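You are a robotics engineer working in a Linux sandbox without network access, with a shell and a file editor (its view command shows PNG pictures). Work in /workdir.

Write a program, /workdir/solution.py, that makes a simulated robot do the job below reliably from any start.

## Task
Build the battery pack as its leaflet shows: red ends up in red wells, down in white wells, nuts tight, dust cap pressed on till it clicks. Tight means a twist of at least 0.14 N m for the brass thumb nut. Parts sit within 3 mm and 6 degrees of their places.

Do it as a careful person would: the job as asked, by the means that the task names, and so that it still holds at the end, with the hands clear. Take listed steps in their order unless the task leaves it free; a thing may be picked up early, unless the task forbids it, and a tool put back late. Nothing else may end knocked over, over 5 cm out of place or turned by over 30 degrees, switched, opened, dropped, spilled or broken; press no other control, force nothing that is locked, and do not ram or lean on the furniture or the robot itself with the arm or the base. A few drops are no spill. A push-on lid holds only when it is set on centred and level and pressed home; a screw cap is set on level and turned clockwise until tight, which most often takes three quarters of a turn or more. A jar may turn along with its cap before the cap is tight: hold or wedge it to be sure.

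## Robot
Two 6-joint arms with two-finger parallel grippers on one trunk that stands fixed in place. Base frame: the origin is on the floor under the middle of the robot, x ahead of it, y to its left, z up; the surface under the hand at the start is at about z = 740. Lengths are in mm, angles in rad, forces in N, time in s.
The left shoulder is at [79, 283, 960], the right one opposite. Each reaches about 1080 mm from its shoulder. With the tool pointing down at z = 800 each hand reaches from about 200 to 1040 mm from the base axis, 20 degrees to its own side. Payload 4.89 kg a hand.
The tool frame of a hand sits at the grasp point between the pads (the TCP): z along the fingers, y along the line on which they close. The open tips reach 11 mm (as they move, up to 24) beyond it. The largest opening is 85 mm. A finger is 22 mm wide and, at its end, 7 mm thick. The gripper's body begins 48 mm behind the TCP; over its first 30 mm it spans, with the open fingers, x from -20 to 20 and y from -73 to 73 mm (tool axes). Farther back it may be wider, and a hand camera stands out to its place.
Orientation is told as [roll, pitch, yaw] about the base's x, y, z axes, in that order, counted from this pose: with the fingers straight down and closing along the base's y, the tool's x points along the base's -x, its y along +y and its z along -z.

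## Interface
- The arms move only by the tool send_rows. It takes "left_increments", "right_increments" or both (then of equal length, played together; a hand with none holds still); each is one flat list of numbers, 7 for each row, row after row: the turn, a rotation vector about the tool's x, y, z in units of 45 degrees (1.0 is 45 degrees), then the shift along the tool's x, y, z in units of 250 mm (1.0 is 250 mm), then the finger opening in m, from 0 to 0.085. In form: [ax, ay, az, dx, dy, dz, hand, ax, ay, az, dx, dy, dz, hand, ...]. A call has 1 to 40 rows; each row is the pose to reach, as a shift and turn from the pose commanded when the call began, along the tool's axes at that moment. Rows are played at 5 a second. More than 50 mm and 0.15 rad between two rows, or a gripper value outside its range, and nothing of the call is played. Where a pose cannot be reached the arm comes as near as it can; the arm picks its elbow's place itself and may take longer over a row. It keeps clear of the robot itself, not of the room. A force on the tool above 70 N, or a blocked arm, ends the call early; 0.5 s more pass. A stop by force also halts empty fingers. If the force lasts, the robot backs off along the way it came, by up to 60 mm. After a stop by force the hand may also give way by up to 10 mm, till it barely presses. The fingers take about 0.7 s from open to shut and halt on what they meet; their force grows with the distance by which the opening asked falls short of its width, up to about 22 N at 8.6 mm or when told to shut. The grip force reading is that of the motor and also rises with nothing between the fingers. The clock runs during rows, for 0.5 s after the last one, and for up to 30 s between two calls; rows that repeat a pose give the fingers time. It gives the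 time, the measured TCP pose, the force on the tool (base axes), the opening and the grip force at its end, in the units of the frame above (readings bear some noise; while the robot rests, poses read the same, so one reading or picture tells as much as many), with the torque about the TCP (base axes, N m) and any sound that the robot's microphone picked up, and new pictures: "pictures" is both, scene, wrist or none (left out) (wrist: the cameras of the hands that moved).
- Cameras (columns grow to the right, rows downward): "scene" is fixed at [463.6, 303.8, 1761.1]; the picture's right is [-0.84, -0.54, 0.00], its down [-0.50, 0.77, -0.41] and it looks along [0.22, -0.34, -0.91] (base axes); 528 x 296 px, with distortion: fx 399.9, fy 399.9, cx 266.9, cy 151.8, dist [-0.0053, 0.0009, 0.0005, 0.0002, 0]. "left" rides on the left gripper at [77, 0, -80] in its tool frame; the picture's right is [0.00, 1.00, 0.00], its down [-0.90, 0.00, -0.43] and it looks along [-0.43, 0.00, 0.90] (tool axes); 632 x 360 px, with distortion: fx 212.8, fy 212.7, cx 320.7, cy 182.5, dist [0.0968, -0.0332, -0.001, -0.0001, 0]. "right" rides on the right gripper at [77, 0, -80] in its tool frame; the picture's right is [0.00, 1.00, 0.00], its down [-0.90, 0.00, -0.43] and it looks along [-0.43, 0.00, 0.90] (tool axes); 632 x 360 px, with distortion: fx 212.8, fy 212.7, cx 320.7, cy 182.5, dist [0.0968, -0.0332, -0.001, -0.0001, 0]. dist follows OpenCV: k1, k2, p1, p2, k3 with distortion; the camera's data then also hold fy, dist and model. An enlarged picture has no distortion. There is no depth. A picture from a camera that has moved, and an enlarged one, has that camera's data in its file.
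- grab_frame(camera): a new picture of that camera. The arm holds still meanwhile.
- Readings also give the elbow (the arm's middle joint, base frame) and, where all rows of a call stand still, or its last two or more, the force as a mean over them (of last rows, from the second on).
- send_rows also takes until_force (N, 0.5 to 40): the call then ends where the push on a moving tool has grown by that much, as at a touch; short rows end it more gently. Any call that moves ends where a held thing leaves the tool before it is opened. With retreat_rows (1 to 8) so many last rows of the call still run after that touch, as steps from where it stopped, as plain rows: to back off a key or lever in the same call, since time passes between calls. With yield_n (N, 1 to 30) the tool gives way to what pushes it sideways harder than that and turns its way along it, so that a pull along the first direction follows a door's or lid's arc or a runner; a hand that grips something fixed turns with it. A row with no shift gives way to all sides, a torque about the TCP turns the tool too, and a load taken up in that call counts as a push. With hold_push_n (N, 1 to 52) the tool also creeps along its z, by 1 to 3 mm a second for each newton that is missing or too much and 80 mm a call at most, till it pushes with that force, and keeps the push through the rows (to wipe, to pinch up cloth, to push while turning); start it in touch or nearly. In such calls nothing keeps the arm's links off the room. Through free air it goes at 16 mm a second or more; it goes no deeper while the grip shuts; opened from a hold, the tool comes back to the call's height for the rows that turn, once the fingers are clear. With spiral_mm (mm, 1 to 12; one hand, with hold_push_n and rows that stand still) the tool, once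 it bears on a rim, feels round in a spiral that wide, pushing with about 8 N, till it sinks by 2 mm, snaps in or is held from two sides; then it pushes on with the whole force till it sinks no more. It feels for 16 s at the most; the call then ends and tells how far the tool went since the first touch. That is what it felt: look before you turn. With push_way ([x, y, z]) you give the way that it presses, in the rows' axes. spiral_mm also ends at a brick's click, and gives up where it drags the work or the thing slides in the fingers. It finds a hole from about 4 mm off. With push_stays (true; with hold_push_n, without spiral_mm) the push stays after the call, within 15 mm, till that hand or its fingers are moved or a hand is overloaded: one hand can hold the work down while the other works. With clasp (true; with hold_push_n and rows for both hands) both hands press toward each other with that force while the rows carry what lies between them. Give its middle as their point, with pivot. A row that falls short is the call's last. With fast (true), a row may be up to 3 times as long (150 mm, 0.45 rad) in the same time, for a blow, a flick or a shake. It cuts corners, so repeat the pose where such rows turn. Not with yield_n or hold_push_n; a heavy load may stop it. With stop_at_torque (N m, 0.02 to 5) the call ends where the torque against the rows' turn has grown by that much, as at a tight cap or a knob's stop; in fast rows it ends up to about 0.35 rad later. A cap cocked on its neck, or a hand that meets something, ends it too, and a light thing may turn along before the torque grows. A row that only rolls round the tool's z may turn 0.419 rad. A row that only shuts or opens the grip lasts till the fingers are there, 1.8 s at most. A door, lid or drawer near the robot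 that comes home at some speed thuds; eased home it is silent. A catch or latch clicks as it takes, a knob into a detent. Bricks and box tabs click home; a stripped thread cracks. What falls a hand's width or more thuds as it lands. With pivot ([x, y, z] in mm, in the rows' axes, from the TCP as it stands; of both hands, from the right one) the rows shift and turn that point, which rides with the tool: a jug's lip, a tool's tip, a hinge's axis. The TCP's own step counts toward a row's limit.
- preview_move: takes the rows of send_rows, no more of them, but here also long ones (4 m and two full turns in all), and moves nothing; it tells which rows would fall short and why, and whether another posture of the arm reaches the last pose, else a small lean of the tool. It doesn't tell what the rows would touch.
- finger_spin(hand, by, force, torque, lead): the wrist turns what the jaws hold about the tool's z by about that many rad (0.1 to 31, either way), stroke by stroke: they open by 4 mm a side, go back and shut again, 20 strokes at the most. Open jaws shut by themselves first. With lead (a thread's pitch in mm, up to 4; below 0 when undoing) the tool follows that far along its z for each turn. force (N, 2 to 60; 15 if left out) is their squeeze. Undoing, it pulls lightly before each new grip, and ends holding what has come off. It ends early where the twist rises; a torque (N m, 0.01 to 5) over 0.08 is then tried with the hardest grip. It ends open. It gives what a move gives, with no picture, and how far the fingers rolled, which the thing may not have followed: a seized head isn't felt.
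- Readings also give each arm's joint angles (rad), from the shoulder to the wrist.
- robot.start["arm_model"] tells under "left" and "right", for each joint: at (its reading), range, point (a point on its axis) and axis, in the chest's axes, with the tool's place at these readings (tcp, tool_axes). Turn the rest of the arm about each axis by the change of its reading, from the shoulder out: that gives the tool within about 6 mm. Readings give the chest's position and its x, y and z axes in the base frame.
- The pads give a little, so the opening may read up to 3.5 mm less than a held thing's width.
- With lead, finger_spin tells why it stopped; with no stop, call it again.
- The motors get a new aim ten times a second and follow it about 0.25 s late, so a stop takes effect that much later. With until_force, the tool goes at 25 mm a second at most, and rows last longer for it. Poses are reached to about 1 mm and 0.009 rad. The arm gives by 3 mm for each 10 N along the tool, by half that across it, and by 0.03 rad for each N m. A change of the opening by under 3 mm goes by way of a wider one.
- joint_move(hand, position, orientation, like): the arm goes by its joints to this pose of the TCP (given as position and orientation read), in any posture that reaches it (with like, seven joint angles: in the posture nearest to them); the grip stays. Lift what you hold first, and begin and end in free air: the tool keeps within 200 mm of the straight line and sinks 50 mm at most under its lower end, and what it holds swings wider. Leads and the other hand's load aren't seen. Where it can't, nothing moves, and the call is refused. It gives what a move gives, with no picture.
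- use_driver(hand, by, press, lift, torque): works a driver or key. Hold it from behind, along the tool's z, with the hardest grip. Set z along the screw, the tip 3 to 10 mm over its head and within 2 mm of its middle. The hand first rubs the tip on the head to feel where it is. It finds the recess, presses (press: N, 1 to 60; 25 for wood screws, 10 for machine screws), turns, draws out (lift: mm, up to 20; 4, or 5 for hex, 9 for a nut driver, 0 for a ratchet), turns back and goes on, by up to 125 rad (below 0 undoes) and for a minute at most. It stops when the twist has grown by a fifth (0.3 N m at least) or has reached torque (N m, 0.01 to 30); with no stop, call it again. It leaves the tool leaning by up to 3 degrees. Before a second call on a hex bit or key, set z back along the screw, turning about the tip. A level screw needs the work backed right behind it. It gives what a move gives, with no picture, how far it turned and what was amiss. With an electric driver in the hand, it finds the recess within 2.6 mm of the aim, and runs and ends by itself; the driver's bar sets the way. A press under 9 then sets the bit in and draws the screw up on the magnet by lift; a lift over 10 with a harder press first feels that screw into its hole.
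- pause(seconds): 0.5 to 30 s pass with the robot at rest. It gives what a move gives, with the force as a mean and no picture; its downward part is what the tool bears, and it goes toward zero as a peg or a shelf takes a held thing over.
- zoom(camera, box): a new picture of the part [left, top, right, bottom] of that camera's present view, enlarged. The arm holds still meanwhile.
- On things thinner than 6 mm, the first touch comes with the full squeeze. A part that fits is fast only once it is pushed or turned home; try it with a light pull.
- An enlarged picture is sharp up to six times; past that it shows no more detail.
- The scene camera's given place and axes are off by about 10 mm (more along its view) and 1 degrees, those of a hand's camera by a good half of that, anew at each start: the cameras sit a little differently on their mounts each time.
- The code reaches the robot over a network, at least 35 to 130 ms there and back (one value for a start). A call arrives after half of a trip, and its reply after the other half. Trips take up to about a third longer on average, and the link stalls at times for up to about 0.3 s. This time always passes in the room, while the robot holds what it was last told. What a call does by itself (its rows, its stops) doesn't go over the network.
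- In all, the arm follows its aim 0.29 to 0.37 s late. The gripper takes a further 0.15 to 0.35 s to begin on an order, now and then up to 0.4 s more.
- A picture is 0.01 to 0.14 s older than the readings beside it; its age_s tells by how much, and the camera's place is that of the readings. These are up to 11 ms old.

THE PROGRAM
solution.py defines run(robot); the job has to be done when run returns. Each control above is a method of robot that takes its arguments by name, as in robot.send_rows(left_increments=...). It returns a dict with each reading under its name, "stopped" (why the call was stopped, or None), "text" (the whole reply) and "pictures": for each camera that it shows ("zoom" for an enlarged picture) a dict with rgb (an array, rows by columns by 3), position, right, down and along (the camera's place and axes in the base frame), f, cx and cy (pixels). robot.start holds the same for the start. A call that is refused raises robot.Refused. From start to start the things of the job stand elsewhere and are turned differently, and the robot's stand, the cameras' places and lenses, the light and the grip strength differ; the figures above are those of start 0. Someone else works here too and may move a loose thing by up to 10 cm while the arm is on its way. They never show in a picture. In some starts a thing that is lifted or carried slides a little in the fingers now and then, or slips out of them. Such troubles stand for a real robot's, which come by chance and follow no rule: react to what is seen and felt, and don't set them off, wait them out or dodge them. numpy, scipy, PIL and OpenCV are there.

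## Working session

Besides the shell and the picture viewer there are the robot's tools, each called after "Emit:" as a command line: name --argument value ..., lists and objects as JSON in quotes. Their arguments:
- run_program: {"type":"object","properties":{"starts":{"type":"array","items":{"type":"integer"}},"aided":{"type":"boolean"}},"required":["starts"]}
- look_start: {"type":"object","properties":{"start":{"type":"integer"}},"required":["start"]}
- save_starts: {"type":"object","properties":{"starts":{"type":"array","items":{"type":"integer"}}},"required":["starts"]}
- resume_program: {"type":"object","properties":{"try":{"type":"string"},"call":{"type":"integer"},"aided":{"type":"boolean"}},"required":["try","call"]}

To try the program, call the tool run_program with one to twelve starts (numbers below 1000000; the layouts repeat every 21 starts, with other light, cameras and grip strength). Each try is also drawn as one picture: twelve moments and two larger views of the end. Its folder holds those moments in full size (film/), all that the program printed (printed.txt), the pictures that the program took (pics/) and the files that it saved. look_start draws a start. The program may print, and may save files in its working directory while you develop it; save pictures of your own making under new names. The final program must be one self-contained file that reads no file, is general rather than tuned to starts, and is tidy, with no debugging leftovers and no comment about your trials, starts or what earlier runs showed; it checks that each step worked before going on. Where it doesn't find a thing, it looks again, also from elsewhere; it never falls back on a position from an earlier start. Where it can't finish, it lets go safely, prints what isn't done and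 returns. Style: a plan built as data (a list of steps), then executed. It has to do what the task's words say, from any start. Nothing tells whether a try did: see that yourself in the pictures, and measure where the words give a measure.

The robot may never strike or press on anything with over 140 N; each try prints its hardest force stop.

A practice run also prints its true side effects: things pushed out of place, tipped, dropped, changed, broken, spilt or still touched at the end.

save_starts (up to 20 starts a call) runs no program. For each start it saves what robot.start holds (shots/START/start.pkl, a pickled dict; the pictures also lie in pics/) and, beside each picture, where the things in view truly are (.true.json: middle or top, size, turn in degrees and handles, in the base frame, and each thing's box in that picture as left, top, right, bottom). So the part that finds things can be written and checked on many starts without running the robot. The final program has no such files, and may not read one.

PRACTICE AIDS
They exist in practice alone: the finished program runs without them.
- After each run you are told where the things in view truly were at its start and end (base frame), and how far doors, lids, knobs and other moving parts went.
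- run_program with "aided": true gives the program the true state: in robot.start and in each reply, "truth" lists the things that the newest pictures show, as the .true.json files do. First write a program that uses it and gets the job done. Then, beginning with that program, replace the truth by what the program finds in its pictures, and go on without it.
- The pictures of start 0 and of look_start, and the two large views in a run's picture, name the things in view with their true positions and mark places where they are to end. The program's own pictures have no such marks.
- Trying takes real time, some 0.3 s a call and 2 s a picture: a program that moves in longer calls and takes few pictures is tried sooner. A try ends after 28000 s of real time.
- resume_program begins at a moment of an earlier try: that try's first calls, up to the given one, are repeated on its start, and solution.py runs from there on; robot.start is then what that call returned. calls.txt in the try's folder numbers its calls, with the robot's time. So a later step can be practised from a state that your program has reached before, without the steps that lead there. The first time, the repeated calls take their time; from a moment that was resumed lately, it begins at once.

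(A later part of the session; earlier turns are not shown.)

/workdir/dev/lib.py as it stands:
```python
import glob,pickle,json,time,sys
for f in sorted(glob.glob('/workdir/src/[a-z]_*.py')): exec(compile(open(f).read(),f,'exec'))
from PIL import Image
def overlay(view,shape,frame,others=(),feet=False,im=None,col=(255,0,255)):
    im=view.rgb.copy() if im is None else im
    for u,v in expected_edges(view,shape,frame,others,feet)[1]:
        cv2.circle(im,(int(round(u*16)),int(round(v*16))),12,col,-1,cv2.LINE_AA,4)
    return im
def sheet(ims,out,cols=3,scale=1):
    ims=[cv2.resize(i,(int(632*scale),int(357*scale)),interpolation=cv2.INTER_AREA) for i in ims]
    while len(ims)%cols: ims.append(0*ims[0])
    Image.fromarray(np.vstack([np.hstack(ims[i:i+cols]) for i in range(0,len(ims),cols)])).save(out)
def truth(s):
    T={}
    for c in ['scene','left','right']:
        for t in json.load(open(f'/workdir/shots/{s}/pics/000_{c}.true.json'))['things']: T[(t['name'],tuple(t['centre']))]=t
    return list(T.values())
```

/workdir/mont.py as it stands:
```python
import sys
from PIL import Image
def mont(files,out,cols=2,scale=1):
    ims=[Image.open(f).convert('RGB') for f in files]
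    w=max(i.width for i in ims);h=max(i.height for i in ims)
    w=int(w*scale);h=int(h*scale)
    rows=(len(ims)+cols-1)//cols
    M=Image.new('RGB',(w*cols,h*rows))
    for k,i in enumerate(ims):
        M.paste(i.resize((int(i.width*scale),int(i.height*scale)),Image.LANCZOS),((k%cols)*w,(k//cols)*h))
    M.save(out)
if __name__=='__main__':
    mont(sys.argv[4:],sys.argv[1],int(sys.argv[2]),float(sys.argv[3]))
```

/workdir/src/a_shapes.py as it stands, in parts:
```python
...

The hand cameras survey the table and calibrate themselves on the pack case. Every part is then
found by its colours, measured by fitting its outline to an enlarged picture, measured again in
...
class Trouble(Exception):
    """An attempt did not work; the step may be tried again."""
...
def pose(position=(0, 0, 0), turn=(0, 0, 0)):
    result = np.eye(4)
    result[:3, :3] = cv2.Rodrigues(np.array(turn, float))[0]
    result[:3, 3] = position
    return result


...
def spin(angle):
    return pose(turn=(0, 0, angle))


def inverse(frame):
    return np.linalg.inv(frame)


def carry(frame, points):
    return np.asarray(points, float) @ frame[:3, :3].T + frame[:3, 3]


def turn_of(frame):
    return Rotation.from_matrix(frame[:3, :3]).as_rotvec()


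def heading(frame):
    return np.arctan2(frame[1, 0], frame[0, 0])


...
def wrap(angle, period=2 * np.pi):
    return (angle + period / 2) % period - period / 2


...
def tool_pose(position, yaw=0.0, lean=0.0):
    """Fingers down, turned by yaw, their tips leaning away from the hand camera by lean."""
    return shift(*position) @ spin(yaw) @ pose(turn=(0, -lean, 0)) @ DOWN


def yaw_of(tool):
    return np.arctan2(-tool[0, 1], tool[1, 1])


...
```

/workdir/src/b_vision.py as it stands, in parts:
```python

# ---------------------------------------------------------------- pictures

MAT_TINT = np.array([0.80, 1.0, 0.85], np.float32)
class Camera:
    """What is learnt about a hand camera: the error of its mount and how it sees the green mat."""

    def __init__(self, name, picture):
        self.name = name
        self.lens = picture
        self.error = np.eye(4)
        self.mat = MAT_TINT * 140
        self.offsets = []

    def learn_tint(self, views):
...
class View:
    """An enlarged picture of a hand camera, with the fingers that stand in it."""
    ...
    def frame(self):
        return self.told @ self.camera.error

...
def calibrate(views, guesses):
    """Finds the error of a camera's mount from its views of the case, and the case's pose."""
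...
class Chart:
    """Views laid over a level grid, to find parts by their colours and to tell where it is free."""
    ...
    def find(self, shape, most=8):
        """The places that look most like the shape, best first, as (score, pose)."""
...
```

```bash
cd /workdir && python3 mont.py v/a.png 2 1.3 runs/001_start0/l1.png runs/001_start0/l2.png runs/001_start0/l3.png runs/001_start0/l4.png && python3 mont.py v/b.png 3 1.15 shots/{1,2,3,4,5,6,7,8,9}/pics/000_scene.png; cat runs/006_start0/calls.txt | head -20; cat runs/005_start0/printed.txt | head -60
```

```text
1 1.7 s send_rows
2 3.3 s send_rows
3 3.5 s zoom
4 5.4 s send_rows
5 5.6 s zoom
6 7.5 s send_rows
7 7.6 s zoom
8 9.6 s send_rows
9 9.7 s zoom
10 12.2 s send_rows
11 12.3 s zoom
12 14.6 s send_rows
13 14.7 s zoom
14 17.3 s send_rows
15 17.4 s zoom
16 21.8 s send_rows
17 21.9 s zoom
18 25.2 s send_rows
19 26.8 s send_rows
20 26.9 s zoom
 [600, -50, 950] 0 7 0 err [ 0.4 -0.2 -0.7] [-3  2  0] 2.2
zero [600, -50, 950] 0 1 0 err [ 0.5 -0.7 -0.3] [0 0 0] 3.1
zero [600, -50, 950] 0 1 0 err [ 0.5 -0.7 -0.3] [0 0 0] 4.1
zero [600, -50, 950] 0 1 0 err [ 0.5 -0.7 -0.3] [0 0 0] 5.1
zero [600, -50, 950] 0 1 0 err [ 0.5 -0.7 -0.3] [0 0 0] 6.1
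zerohold [600, -50, 950] 0 1 5 err [ 0.5 -0.7 -0.3] [0 0 0] 8.0
zerohold [600, -50, 950] 0 1 5 err [ 0.5 -0.7 -0.3] [0 0 0] 10.0
creep [600, -49.7, 950] 0 1 0 err [ 0.5 -1.  -0.3] [0 0 0] 11.0
creep [600, -49.4, 950] 0 1 0 err [-0.1 -0.5 -0.3] [0 0 0] 11.9
creep [600, -49.1, 950] 0 1 0 err [ 0.  -0.8 -0.3] [0 0 0] 12.9
creep [600, -48.8, 950] 0 1 0 err [ 0.3  0.4 -0.4] [0 0 0] 13.9
creep [600, -48.5, 950] 0 1 0 err [ 0.4  0.1 -0.3] [0 0 0] 14.8
creep [600, -48.2, 950] 0 1 0 err [ 0.4 -0.2 -0.3] [0 0 0] 15.8
creep [600, -47.9, 950] 0 1 0 err [ 0.4 -0.5 -0.3] [0 0 0] 16.8
creep [600, -47.6, 950] 0 1 0 err [-0.1 -0.2 -0.2] [0 0 0] 17.8
updown [600, -50, 940] 0 1 0 err [ 0.3 -0.1  0.2] [0 0 0] 18.7
updown [600, -50, 950] 0 1 0 err [ 0.1 -0.2  0. ] [0 0 0] 19.7
updown [600, -50, 940] 0 1 0 err [ 0.2 -0.1  0. ] [0 0 0] 20.7
updown [600, -50, 950] 0 1 0 err [ 0.  -0.2  0.1] [0 0 0] 21.6
updown [600, -50, 940] 0 1 0 err [ 0.1  0.  -0.1] [0 0 0] 22.6
updown [600, -50, 950] 0 1 0 err [-0.2 -0.3 -0.3] [0 0 0] 23.6
slow [600, -50, 940] 0 10 0 err [ 0.3  0.  -0.6] [0 0 0] 26.4
slow [600, -50, 950] 0 10 0 err [ 0.1 -0.2 -0.3] [0 0 0] 29.1
slow [600, -50, 940] 0 10 0 err [ 0.1  0.2 -0.5] [0 0 0] 31.9
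slow [600, -50, 950] 0 10 0 err [0.6 0.6 0.2] [0 0 0] 34.6
slow [600, -50, 940] 0 10 0 err [-0.1  0.1  0.2] [0 0 0] 37.4
slow [600, -50, 950] 0 10 0 err [-0.2 -0.1  0.3] [0 0 0] 40.2
hold [600, -50, 940] 0 2 4 err [-0.3  0.   0.1] [0 0 0] 42.1
hold [600, -50, 950] 0 2 4 err [-0.3 -0.3 -0.3] [0 0 0] 44.1
hold [600, -50, 940] 0 2 4 err [-0.2 -0.1 -0.6] [0 0 0] 46.0
hold [600, -50, 950] 0 2 4 err [-0.4 -0.2 -0.4] [0 0 0] 48.0
hold [600, -50, 940] 0 2 4 err [ 0.2  0.  -0.3] [0 0 0] 50.0
hold [600, -50, 950] 0 2 4 err [-0.2 -0.1 -0.2] [0 0 0] 51.9
until [600, -50, 940] 0 3 0 err [0.1 0.1 0. ] [0 0 0] 53.3
until [600, -50, 950] 0 3 0 err [-0.3  0.  -0.3] [0 0 0] 54.7
until [600, -50, 940] 0 3 0 err [0.2 0.  0. ] [0 0 0] 56.0
until [600, -50, 950] 0 3 0 err [-0.5  0.  -0.6] [0 0 0] 57.4
until [600, -50, 940] 0 3 0 err [ 0.1 -0.2 -0.1] [0 0 0] 58.8
until [600, -50, 950] 0 3 0 err [-0.8  0.4 -0.1] [0 0 0] 60.1
yaw [600, -50, 950] 1.0 8 0 err [-0.3 -0.1 -0.2] [1 2 0] 62.5
zero [600, -50, 950] 1.0 1 0 err [-0.4 -0.1 -0.1] [1 2 0] 63.5
zero [600, -50, 950] 1.0 1 0 err [-0.4 -0.1 -0.2] [1 2 0] 64.5
zero [600, -50, 950] 1.0 1 0 err [-0.4 -0.1 -0.2] [1 2 0] 65.4
updown [600, -50, 940] 1.0 1 0 err [-0.4  0.6 -0.4] [1 2 0] 66.4
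updown [600, -50, 950] 1.0 1 0 err [-0.8  0.5 -0.1] [1 2 0] 67.4
updown [600, -50, 940] 1.0 1 0 err [-0.2  0.6  0. ] [1 2 0] 68.3
updown [600, -50, 950] 1.0 1 0 err [-0.4  0.3 -0.6] [1 2 0] 69.3
updown [600, -50, 940] 1.0 1 0 err [-0.1  0.4  0.1] [1 2 0] 70.3
updown [600, -50, 950] 1.0 1 0 err [-0.3  0.6 -0.7] [1 2 0] 71.2
wig [600, -50, 950] 1.02 1 0 err [-0.5  0.4 -0.1] [ 1  2 -4] 72.2
wig [600, -50, 950] 1.0 1 0 err [-0.5  0.4 -0.1] [1 2 0] 73.2
wig [600, -50, 950] 1.02 1 0 err [-0.5  0.4 -0.1] [ 1  2 -4] 74.2
wig [600, -50, 950] 1.0 1 0 err [ 0.1 -0.5  0.2] [1 2 0] 75.1
wig [600, -50, 950] 1.02 1 0 err [-0.4  0.3  0. ] [ 1  2 -4] 76.1
wig [600, -50, 950] 1.0 1 0 err [ 0.2 -0.7  0. ] [1 2 0] 77.0
far [600, -50, 910] 1.0 2 0 err [ 1.   0.7 -0.2] [1 2 0] 78.2
far [600, -50, 950] 1.0 2 0 err [0.5 0.3 0. ] [ 1  2 -2] 79.4
far [600, -50, 910] 1.0 2 0 err [0.7 0.2 0. ] [ 1  2 -2] 80.6
far [600, -50, 950] 1.0 2 0 err [ 0.4  0.  -0.4] [ 1  2 -2] 81.7
far [600, -50, 910] 1.0 2 0 err [0.5 0.8 0.9] [1 2 0] 82.9
```

View /workdir/v/a.png

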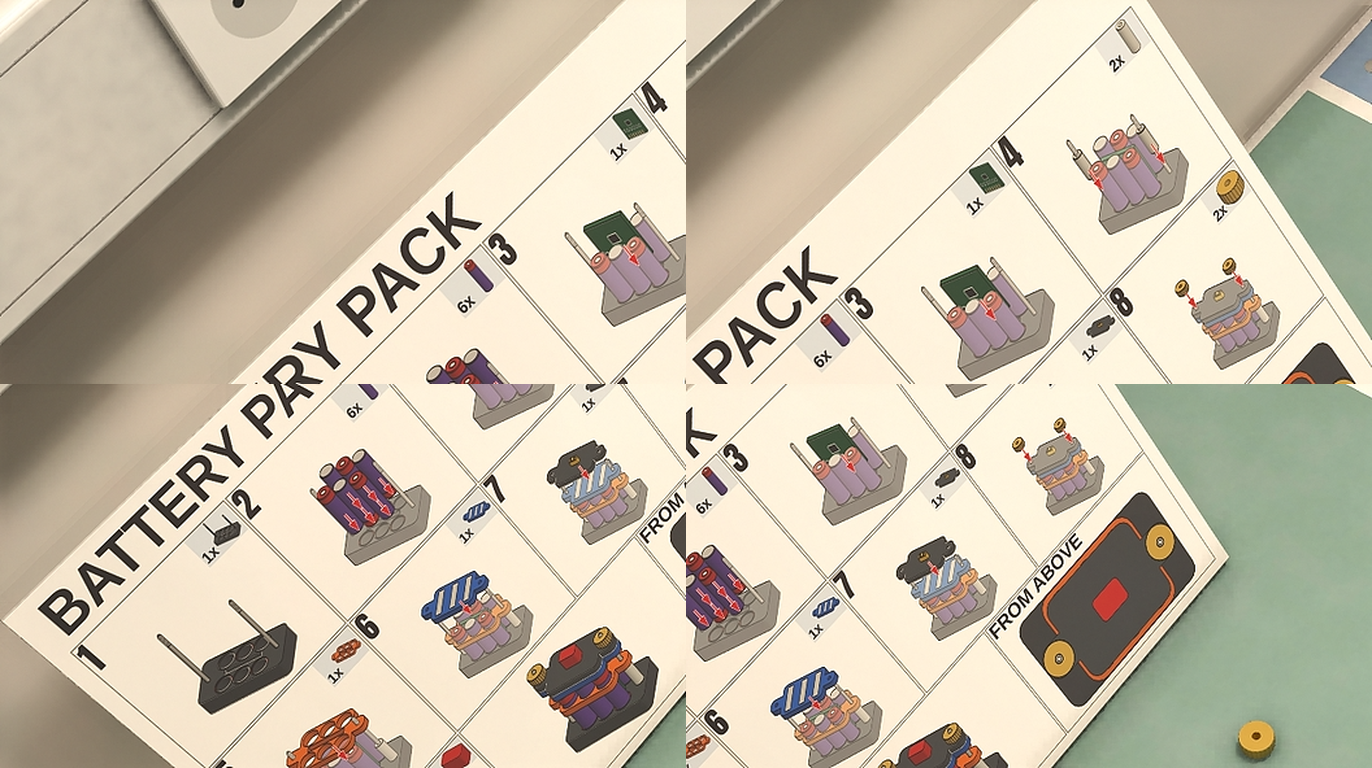

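View /workdir/v/b.png

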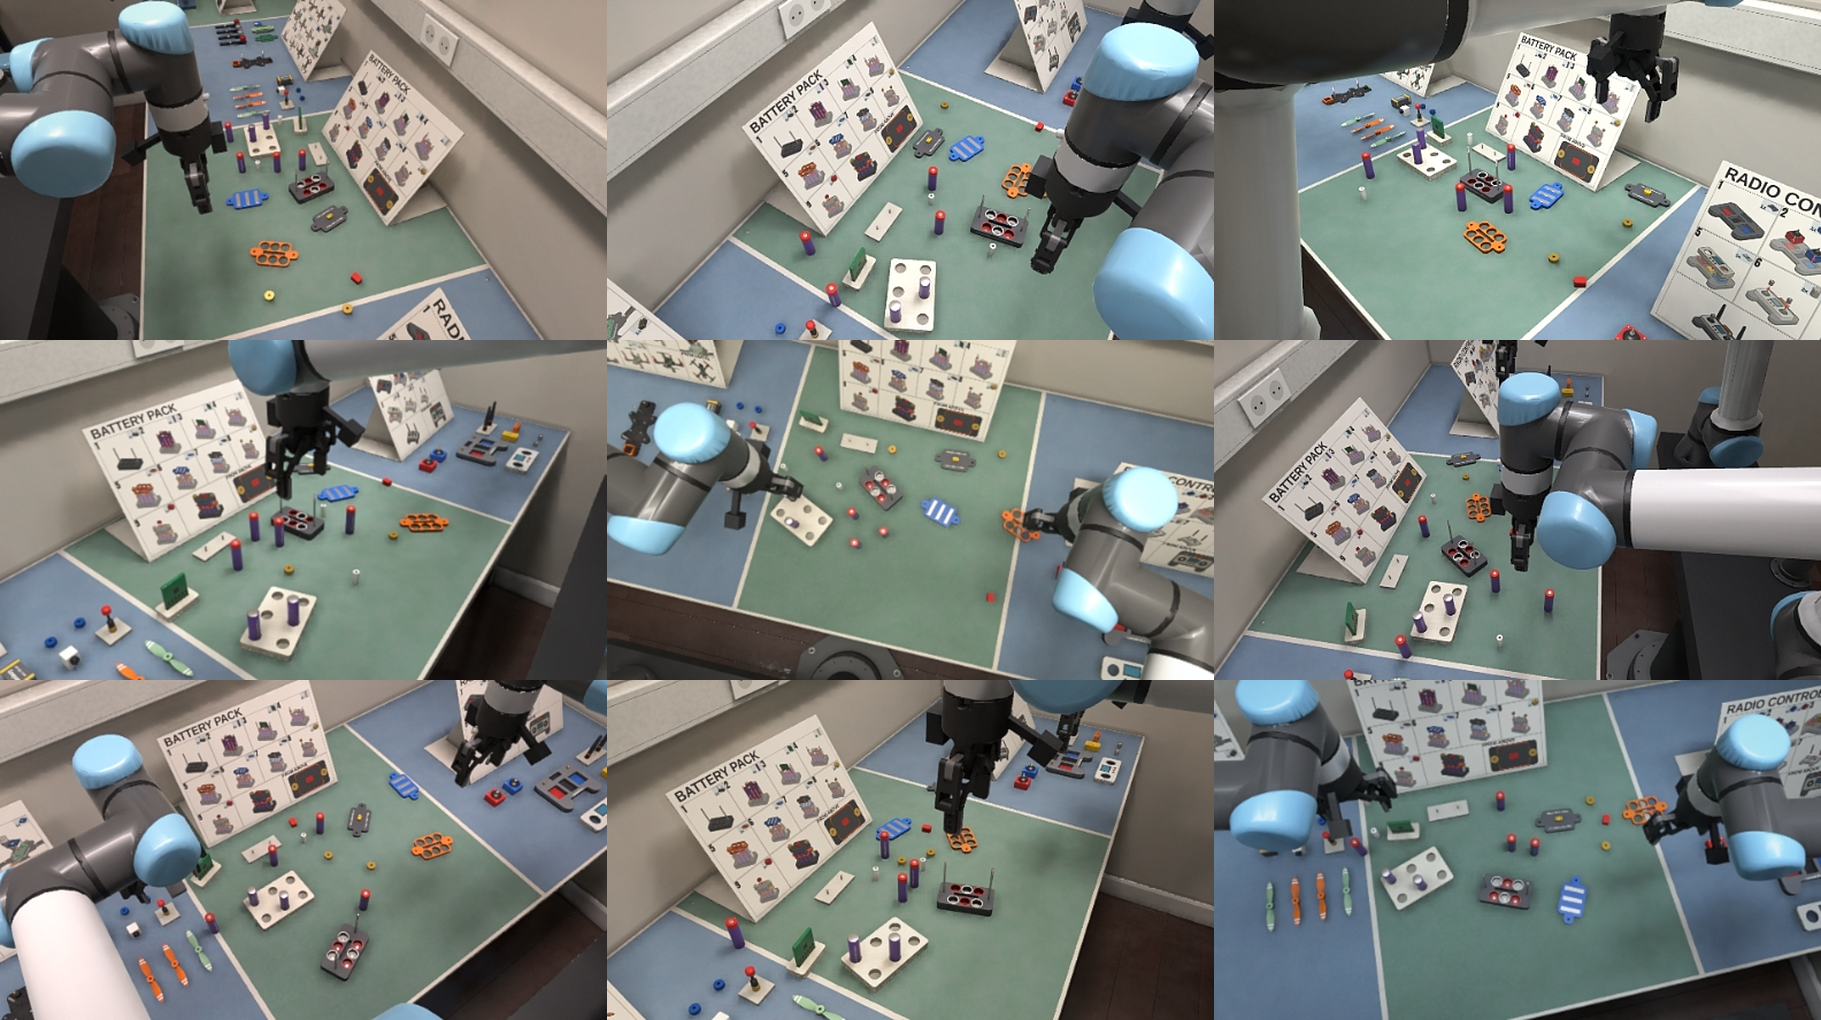

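```bash
cd /workdir && python3 - <<'E'
import pickle,numpy as np,sys
sys.path.insert(0,'dev')
from lib import *
for s in range(10):
    st=pickle.load(open(f'shots/{s}/start.pkl','rb'))
    m=st['arm_model']['left']
    print(s,st['chest position'],st['chest axes'][0],m['point'][0],st['left_position'],st['right_position'],st['left_orientation'],st['left_finger_gap'],st['right_finger_gap'])
ims=[]
for s in (0,8):
    L=pickle.load(open(f'runs/006_start{s}/log.pkl','rb'))
    ims+=[e['pic']['rgb'] for e in L if e['name']=='survey'][:6]
sheet(ims,'v/a.png',3,1)
E
```

```text
0 [-0.0, -0.1, 959.9] [1.0, -0.0002, 0.0] [60.0, 420.0, 0.0] [674.3, 371.4, 1023.3] [606.3, -303.0, 1043.2] [0.0, 0.0, 0.0] 85.3 85.3
1 [0.1, 0.0, 960.2] [1.0, -0.0002, 0.0] [60.0, 420.0, 0.0] [498.2, 257.0, 1115.9] [543.3, -248.1, 1052.2] [0.0, 0.0, 0.0] 85.2 85.2
2 [0.1, 0.1, 960.0] [1.0, -0.0002, 0.0] [60.0, 420.0, 0.0] [528.3, 187.9, 1091.0] [519.8, -210.3, 1080.6] [0.0, 0.0, 0.0] 85.0 85.2
3 [0.1, 0.1, 960.2] [1.0, -0.0002, 0.0] [60.0, 420.0, 0.0] [525.5, 195.0, 1097.8] [658.3, -319.6, 1096.0] [0.0, 0.0, 0.0] 85.2 85.0
4 [-0.0, -0.0, 959.9] [1.0, -0.0002, 0.0] [60.0, 420.0, 0.0] [547.1, 239.4, 1024.6] [514.4, -222.9, 1110.4] [0.0, 0.0, 0.0] 85.3 85.4
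5 [-0.0, 0.2, 960.0] [1.0, 0.0, 0.0] [60.0, 420.0, 0.0] [583.4, 124.1, 1072.1] [618.0, -420.8, 1084.6] [0.0, 0.0, 0.0] 85.1 85.0
6 [-0.0, -0.0, 960.1] [1.0, -0.0002, 0.0] [60.0, 420.0, 0.0] [521.6, 204.9, 1034.6] [631.3, -242.5, 1110.4] [0.0, 0.0, 0.0] 85.3 85.4
7 [0.1, 0.1, 960.1] [1.0, -0.0002, 0.0] [60.0, 420.0, 0.0] [654.5, 307.5, 1037.5] [498.6, -256.1, 1103.9] [0.0, 0.0, 0.0] 85.2 85.1
8 [-0.0, -0.0, 959.9] [1.0, -0.0002, 0.0] [60.0, 420.0, 0.0] [635.7, 317.8, 1129.2] [600.0, -155.4, 1030.8] [0.0, 0.0, 0.0] 85.4 85.3
9 [0.0, -0.0, 959.8] [1.0, 0.0, 0.0] [60.0, 420.0, 0.0] [623.8, 183.6, 1092.8] [492.9, -352.9, 1029.0] [0.0, 0.0, 0.0] 85.3 85.0
```

View /workdir/v/a.png

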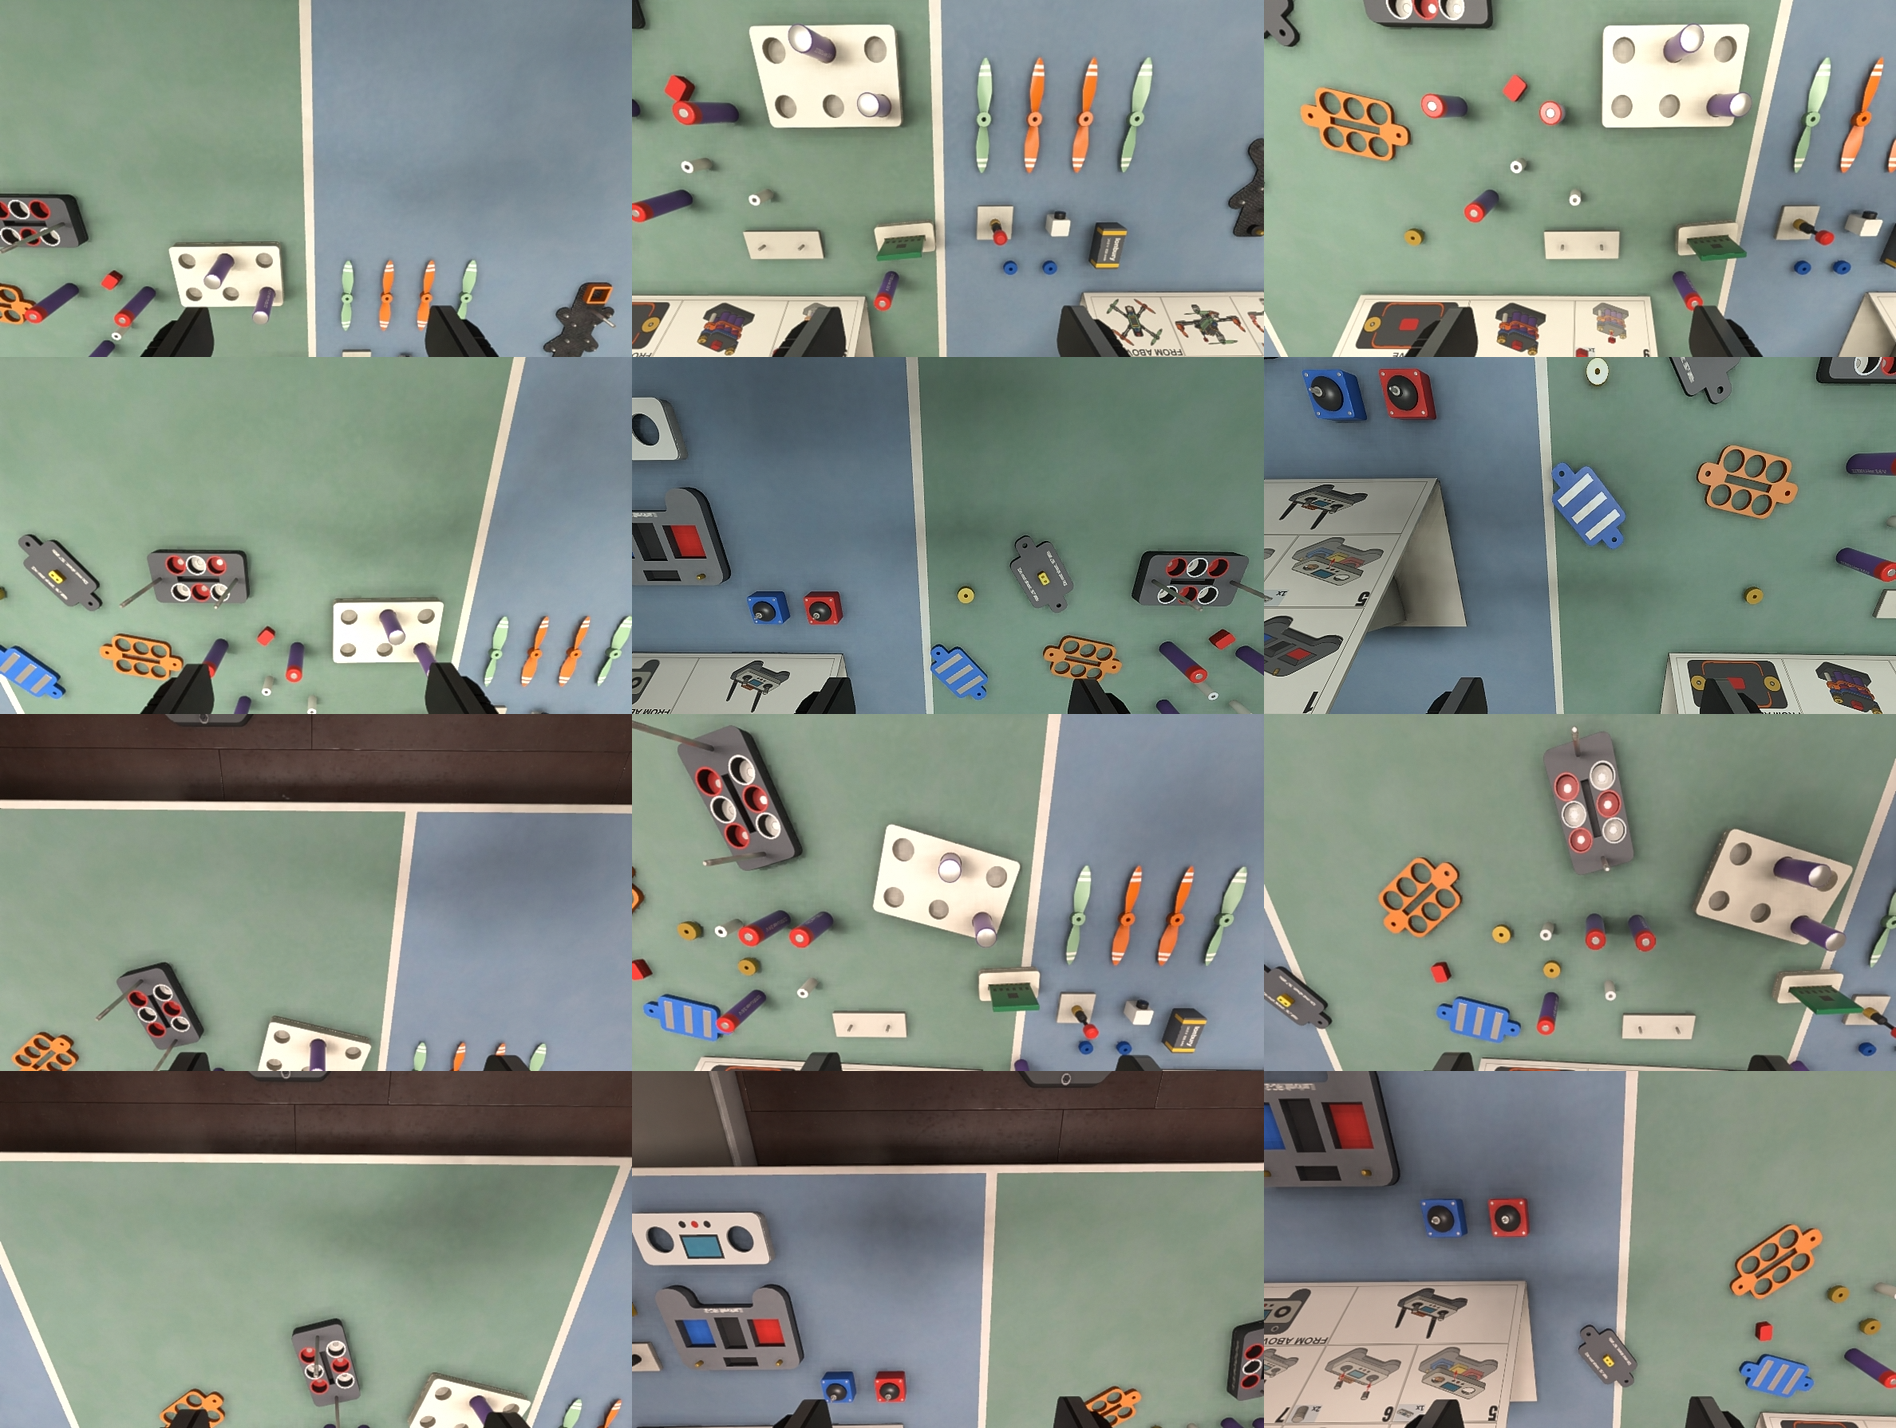

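```bash
cd /workdir && cat > src/c_hands.py <<'E'


# ---------------------------------------------------------------- moving

class Link:
    """The robot and its latest readings."""

    def __init__(self, robot):
        self.robot = robot
        self.reading = dict(robot.start)

    def do(self, control, **arguments):
        try:
            reply = getattr(self.robot, control)(**arguments)
        except self.robot.Refused as refusal:
            raise Trouble(f'{control} was refused: {refusal}') from refusal
        self.reading.update(reply)
        return reply


def swing_of(tool):
    """The shortest turn that takes straight down to the direction of the fingers."""
    axis = np.cross([0, 0, -1], tool[:3, 2])
    return axis * np.arctan2(np.linalg.norm(axis), -tool[2, 2]) / (np.linalg.norm(axis) + 1e-12)


class Hand:
    """One arm with its gripper and its camera."""

    OPEN = 85.0

    def __init__(self, link, name):
        self.link, self.name = link, name
        self.side = 1 if name == 'left' else -1
        self.base = np.add(link.reading['chest position'], link.reading['arm_model'][name]['point'][0])
        self.camera = Camera(link.reading['pictures'][name])
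        self.rest = tool_pose((450, 440 * self.side, 1060))
        self.aim = self.tool        # the commanded pose, from which rows count
        self.opening = self.OPEN
        self.held = None            # the part in the fingers
        self.grip = np.eye(4)       # its pose in the tool frame

    def read(self, what):
        return np.array(self.link.reading[f'{self.name}_{what}'], float)

    @property
    def tool(self):
        turn = Rotation.from_euler('xyz', self.read('orientation')).as_rotvec()
        return pose(self.read('position'), turn) @ DOWN

    @property
    def gap(self):
        return float(self.read('finger_gap'))

    def bearing(self, tool):
        """The direction of the upright plane in which the arm folds."""
        x, y, _ = carry(tool, (0, 0, -242)) - self.base
        return np.arctan2(y, x) + self.side * np.arcsin(min(1, 134 / np.hypot(x, y)))

    def posture(self, tool):
        """Points along the forearm and wrist for this tool pose, or None if it is out of reach."""
        bearing, along, back = self.bearing(tool), tool[:3, 2], tool[:3, 0]
        across = np.array([np.sin(bearing), -np.cos(bearing), 0])
        axis = np.cross(across, along)
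        if np.linalg.norm(axis) < 0.25:
            return None
        axis /= np.linalg.norm(axis)
        wrist = carry(tool, (0, 0, -242))
        joint = wrist - 100 * axis - 134 * self.side * across
        stretch = np.linalg.norm(joint - self.base)
        roll = np.arctan2(np.cross(axis, back) @ along, -axis @ back)
        if not 220 < stretch < 812 or abs(roll) > 2.92:
            return None
        lift = np.arccos((425 ** 2 + stretch ** 2 - 392 ** 2) / (2 * 425 * stretch))
        elbow = self.base + carry(pose(turn=across * lift), joint - self.base) * 425 / stretch
        return np.array([wrist, wrist - 100 * axis, joint, *np.linspace(joint, elbow, 5)[1:]])

    def reaches(self, *tools):
        return all(self.posture(tool) is not None for tool in tools)

    def within_reach(self, tool):
        """The pose, drawn toward the shoulder as far as it takes to reach it."""
        inward = (self.base - tool[:3, 3]) * [1, 1, 0]
        for share in np.arange(0, 0.5, 0.01):
            if self.reaches(pose(share * inward) @ tool):
                return pose(share * inward) @ tool
        raise Trouble(f'the {self.name} hand cannot take this pose')

    def line(self, start, goal, shares):
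        """Poses on the straight way, turning in the sense that the wrist allows."""
        ends = []
        for tool in (start, goal):
            swing, bearing = swing_of(tool), self.bearing(tool)
            yaw = bearing + wrap(yaw_of(pose(turn=-swing) @ tool) - bearing)
            ends.append(np.r_[tool[:3, 3], swing, yaw])
        steps = [ends[0] + share * (ends[1] - ends[0]) for share in shares]
        return [pose(step[:3], step[3:6]) @ spin(step[6]) @ DOWN for step in steps]

    def play(self, poses, **options):
        """Sends one row for each pose and tells why the call was stopped, if it was."""
        rows = []
        for target in poses:
            step = inverse(self.aim) @ target
            rows += [*turn_of(step) / (np.pi / 4), *step[:3, 3] / 250, self.opening / 1000]
        options[f'{self.name}_increments'] = [float(value) for value in rows]
        stopped = self.link.do('send_rows', pictures='none', **options)['stopped']
        self.follow(poses[-1], stopped)
        return stopped

    def follow(self, goal, stopped):
        """Keeps track of the commanded pose, which the measured one follows with some play."""
        tool = self.tool
        if stopped:
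            way = goal[:3, 3] - self.aim[:3, 3]
            share = np.clip((tool - self.aim)[:3, 3] @ way / (way @ way + 1e-6), 0, 1)
            goal = self.line(self.aim, goal, [share])[0]
        miss = inverse(goal) @ tool
        if np.linalg.norm(self.read('contact_force')) > 4:
            self.aim = goal
        elif np.linalg.norm(miss[:3, 3]) > 2.5 or np.linalg.norm(turn_of(miss)) > 0.02:
            self.aim = tool
        else:
            self.aim = goal @ pose(0.1 * miss[:3, 3], 0.1 * turn_of(miss))

    def move(self, goal, pace=1.0, opening=None):
        """Goes through free air, easing in and out."""
        if opening is not None:
            self.opening = opening
        probe = self.line(self.aim, goal, np.linspace(0, 1, 9))
        steps = [inverse(a) @ b for a, b in zip(probe, probe[1:])]
        length = 8 * max(max(np.linalg.norm(s[:3, 3]) / 44, np.linalg.norm(turn_of(s)) / 0.135)
                         for s in steps)
        count = int(np.ceil(1.5 * length / pace)) + 1
        if count > 38:
            self.move(probe[4], pace)
            return self.move(goal, pace)
        time = np.arange(1, count + 1) / count
        stopped = self.play(self.line(self.aim, goal, [*time ** 2 * (3 - 2 * time), 1]))
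        if stopped:
            raise Trouble(f'the {self.name} hand was stopped: {stopped}')

    def feel(self, goal, force, step=2.0):
        """Goes slowly till the push has grown by force, and tells whether it met something."""
        count = int(np.clip(np.ceil(np.linalg.norm((goal - self.aim)[:3, 3]) / step), 1, 40))
        shares = np.arange(1, count + 1) / count
        return bool(self.play(self.line(self.aim, goal, shares), until_force=force))

    def set_fingers(self, opening):
        self.opening = float(np.clip(opening, 0, self.OPEN))
        self.play([self.aim] * 2)

    def view(self, box):
        picture = self.link.do('zoom', camera=self.name, box=[int(v) for v in box])['pictures']['zoom']
        return View(picture, self.camera, self.tool, self.gap)

    def look(self, points):
        """An enlarged picture that holds these points."""
        return self.view(self.camera.box_round(carry(inverse(self.tool), points)))
E
python3 - <<'E'
import re
p='/workdir/src/b_vision.py'
s=open(p).read()
s=s.replace('''    def __init__(self, name, picture):
        self.name = name
        self.lens = picture
        self.error = np.eye(4)
        self.mat = MAT_TINT * 140
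        self.offsets = []
''','''    def __init__(self, picture):
        self.focal, self.centre = picture['f'], np.array([picture['cx'], picture['cy']])
        self.size = np.array(picture['rgb'].shape[1::-1])
        self.error = np.eye(4)
        self.mat = MAT_TINT * 140
        self.offsets = []

    def box_round(self, points):
        """The part of the camera's picture that holds these points of the tool frame."""
        local = carry(inverse(self.mount), points)
        rays = (local[:, :2] / np.maximum(local[:, 2:], 1)).clip(-1.5, 1.5)
        square = (rays ** 2).sum(1, keepdims=True).clip(0, 1.5)
        pixels = self.focal * rays * (1 + 0.097 * square - 0.033 * square ** 2) + self.centre
        low, high = pixels.min(0), pixels.max(0)
        size = self.size * np.clip(((high - low) / self.size).max(), 1 / 6, 1)
        corner = ((low + high - size) / 2).clip(0, self.size - size)
        return [*corner, *(corner + size)]
''')
open(p,'w').write(s)
E
cat > dev/t2.py <<'E'
from lib import *
def load(s):
    L=pickle.load(open(f'/workdir/runs/006_start{s}/log.pkl','rb'))
    st=pickle.load(open(f'/workdir/shots/{s}/start.pkl','rb'))
    cams={n:Camera(st['pictures'][n]) for n in('left','right')}
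    V=[]
    for e in L:
        t=np.eye(4);t[:3,:3]=e['R'];t[:3,3]=e['p'];v=View(e['pic'],cams[e['side']],t,85);v.name=e['name'];V.append(v)
    for n,c in cams.items(): c.learn_tint([v for v in V if v.camera is c and v.name=='survey'])
    return cams,V
if __name__=='__main__':
  E={}
  for s in range(10):
    cams,V=load(s)
    S=[v for v in V if v.name=='survey'];T=truth(s)
    c=[t for t in T if t['name']=='pack case'][0]
    for n,cam in cams.items():
        C=[v for v in V if v.camera is cam and v.name=='case']
        G=[Chart([v],np.array(c['centre'][:2])-110,(220,220)).find(CASE,1)[0][1] for v in C]
        G=[g@spin(np.pi*round((heading(G[0])-heading(g))/np.pi)) for g in G]
        calibrate(C,G);E[s,n]=cam.error
  pickle.dump(E,open('/workdir/dev/errors.pkl','wb'))
E
cd dev && time python3 t2.py; python3 - <<'E'
from lib import *
for s in range(10):
    print(s,[(t['name'].split()[-1],int(t['centre'][0]),int(t['centre'][1]))+((int(t['yaw']),) if t['name'].split()[-1] in('case','board') else ()) for t in truth(s)])
E
```

```text
0 [('case', 592, -43, -91), ('cell', 705, 77), ('cell', 647, 202), ('cell', 921, 244), ('cell', 699, 254), ('cell', 804, -11), ('cell', 699, -34), ('board', 857, 269, -85), ('sleeve', 761, 32), ('sleeve', 800, 97), ('grid', 718, -152), ('board', 744, -332, 40), ('lid', 590, -225), ('nut', 854, -117), ('nut', 615, -323), ('cap', 681, 34)]
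1 [('case', 807, -30, 14), ('cell', 731, 71), ('cell', 686, 211), ('cell', 617, 248), ('cell', 739, 262), ('cell', 804, 59), ('cell', 631, 98), ('board', 851, 251, -101), ('sleeve', 791, 291), ('sleeve', 678, 91), ('grid', 658, -210), ('board', 626, -18, 176), ('lid', 822, -145), ('nut', 624, -316), ('nut', 778, -391), ('cap', 824, -328)]
2 [('case', 637, -16, -170), ('cell', 823, -39), ('cell', 701, 212), ('cell', 963, 249), ('cell', 723, 282), ('cell', 749, 61), ('cell', 846, 313), ('board', 842, 236, -84), ('sleeve', 802, 3), ('sleeve', 626, 50), ('grid', 649, -166), ('board', 807, -195, -110), ('lid', 901, -161), ('nut', 933, -306), ('nut', 584, -157), ('cap', 672, -364)]
3 [('case', 655, 44, -87), ('cell', 636, -62), ('cell', 596, 239), ('cell', 482, 293), ('cell', 647, 292), ('cell', 565, 21), ('cell', 763, 59), ('board', 720, 316, -92), ('sleeve', 769, 234), ('sleeve', 423, 221), ('grid', 537, -92), ('board', 737, -90, -171), ('lid', 909, -261), ('nut', 786, -288), ('nut', 591, -242), ('cap', 579, -320)]
4 [('case', 718, 31, 1), ('cell', 707, 112), ('cell', 534, 288), ('cell', 604, -20), ('cell', 569, 353), ('cell', 729, 225), ('cell', 765, 128), ('board', 745, 375, -91), ('sleeve', 504, 121), ('sleeve', 692, -41), ('grid', 477, -153), ('board', 716, -146, -122), ('lid', 855, -215), ('nut', 634, 173), ('nut', 512, -60), ('cap', 637, -268)]
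5 [('case', 704, -35, -125), ('cell', 538, -12), ('cell', 555, 164), ('cell', 583, -77), ('cell', 624, 189), ('cell', 614, 14), ('cell', 756, 142), ('board', 849, 194, -97), ('sleeve', 702, 236), ('sleeve', 683, 74), ('grid', 688, -430), ('board', 676, -210, -105), ('lid', 829, -220), ('nut', 874, -343), ('nut', 820, -41), ('cap', 481, -385)]
6 [('case', 705, 33, 143), ('cell', 829, -27), ('cell', 692, 200), ('cell', 472, 149), ('cell', 744, 252), ('cell', 604, 117), ('cell', 762, 307), ('board', 895, 266, -70), ('sleeve', 567, 254), ('sleeve', 845, -153), ('grid', 710, -151), ('board', 659, -367, -83), ('lid', 811, -367), ('nut', 779, -275), ('nut', 592, -257), ('cap', 589, -66)]
7 [('case', 467, 54, -65), ('cell', 687, 264), ('cell', 637, 101), ('cell', 763, 51), ('cell', 688, 154), ('cell', 533, -53), ('cell', 778, -104), ('board', 832, 208, -69), ('sleeve', 775, -50), ('sleeve', 942, 217), ('grid', 567, -311), ('board', 769, -396, -5), ('lid', 746, -213), ('nut', 699, -73), ('nut', 610, -141), ('cap', 842, -60)]
8 [('case', 696, 107, 16), ('cell', 817, 113), ('cell', 751, 317), ('cell', 1041, 423), ('cell', 815, 354), ('cell', 926, 56), ('cell', 819, 164), ('board', 901, 392, -87), ('sleeve', 825, 57), ('sleeve', 904, 134), ('grid', 791, -92), ('board', 961, -46, 73), ('lid', 925, -297), ('nut', 832, 0), ('nut', 879, 59), ('cap', 885, -85)]
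9 [('case', 531, -43, -112), ('cell', 703, 273), ('cell', 583, 144), ('cell', 751, -76), ('cell', 613, 211), ('cell', 637, -79), ('cell', 616, -130), ('board', 731, 169, -97), ('sleeve', 832, 249), ('sleeve', 740, 235), ('grid', 666, -427), ('board', 481, -189, 154), ('lid', 685, -208), ('nut', 720, -299), ('nut', 593, -303), ('cap', 661, -324)]
real	1m32.701s
user	1m26.330s
sys	0m9.862s
```

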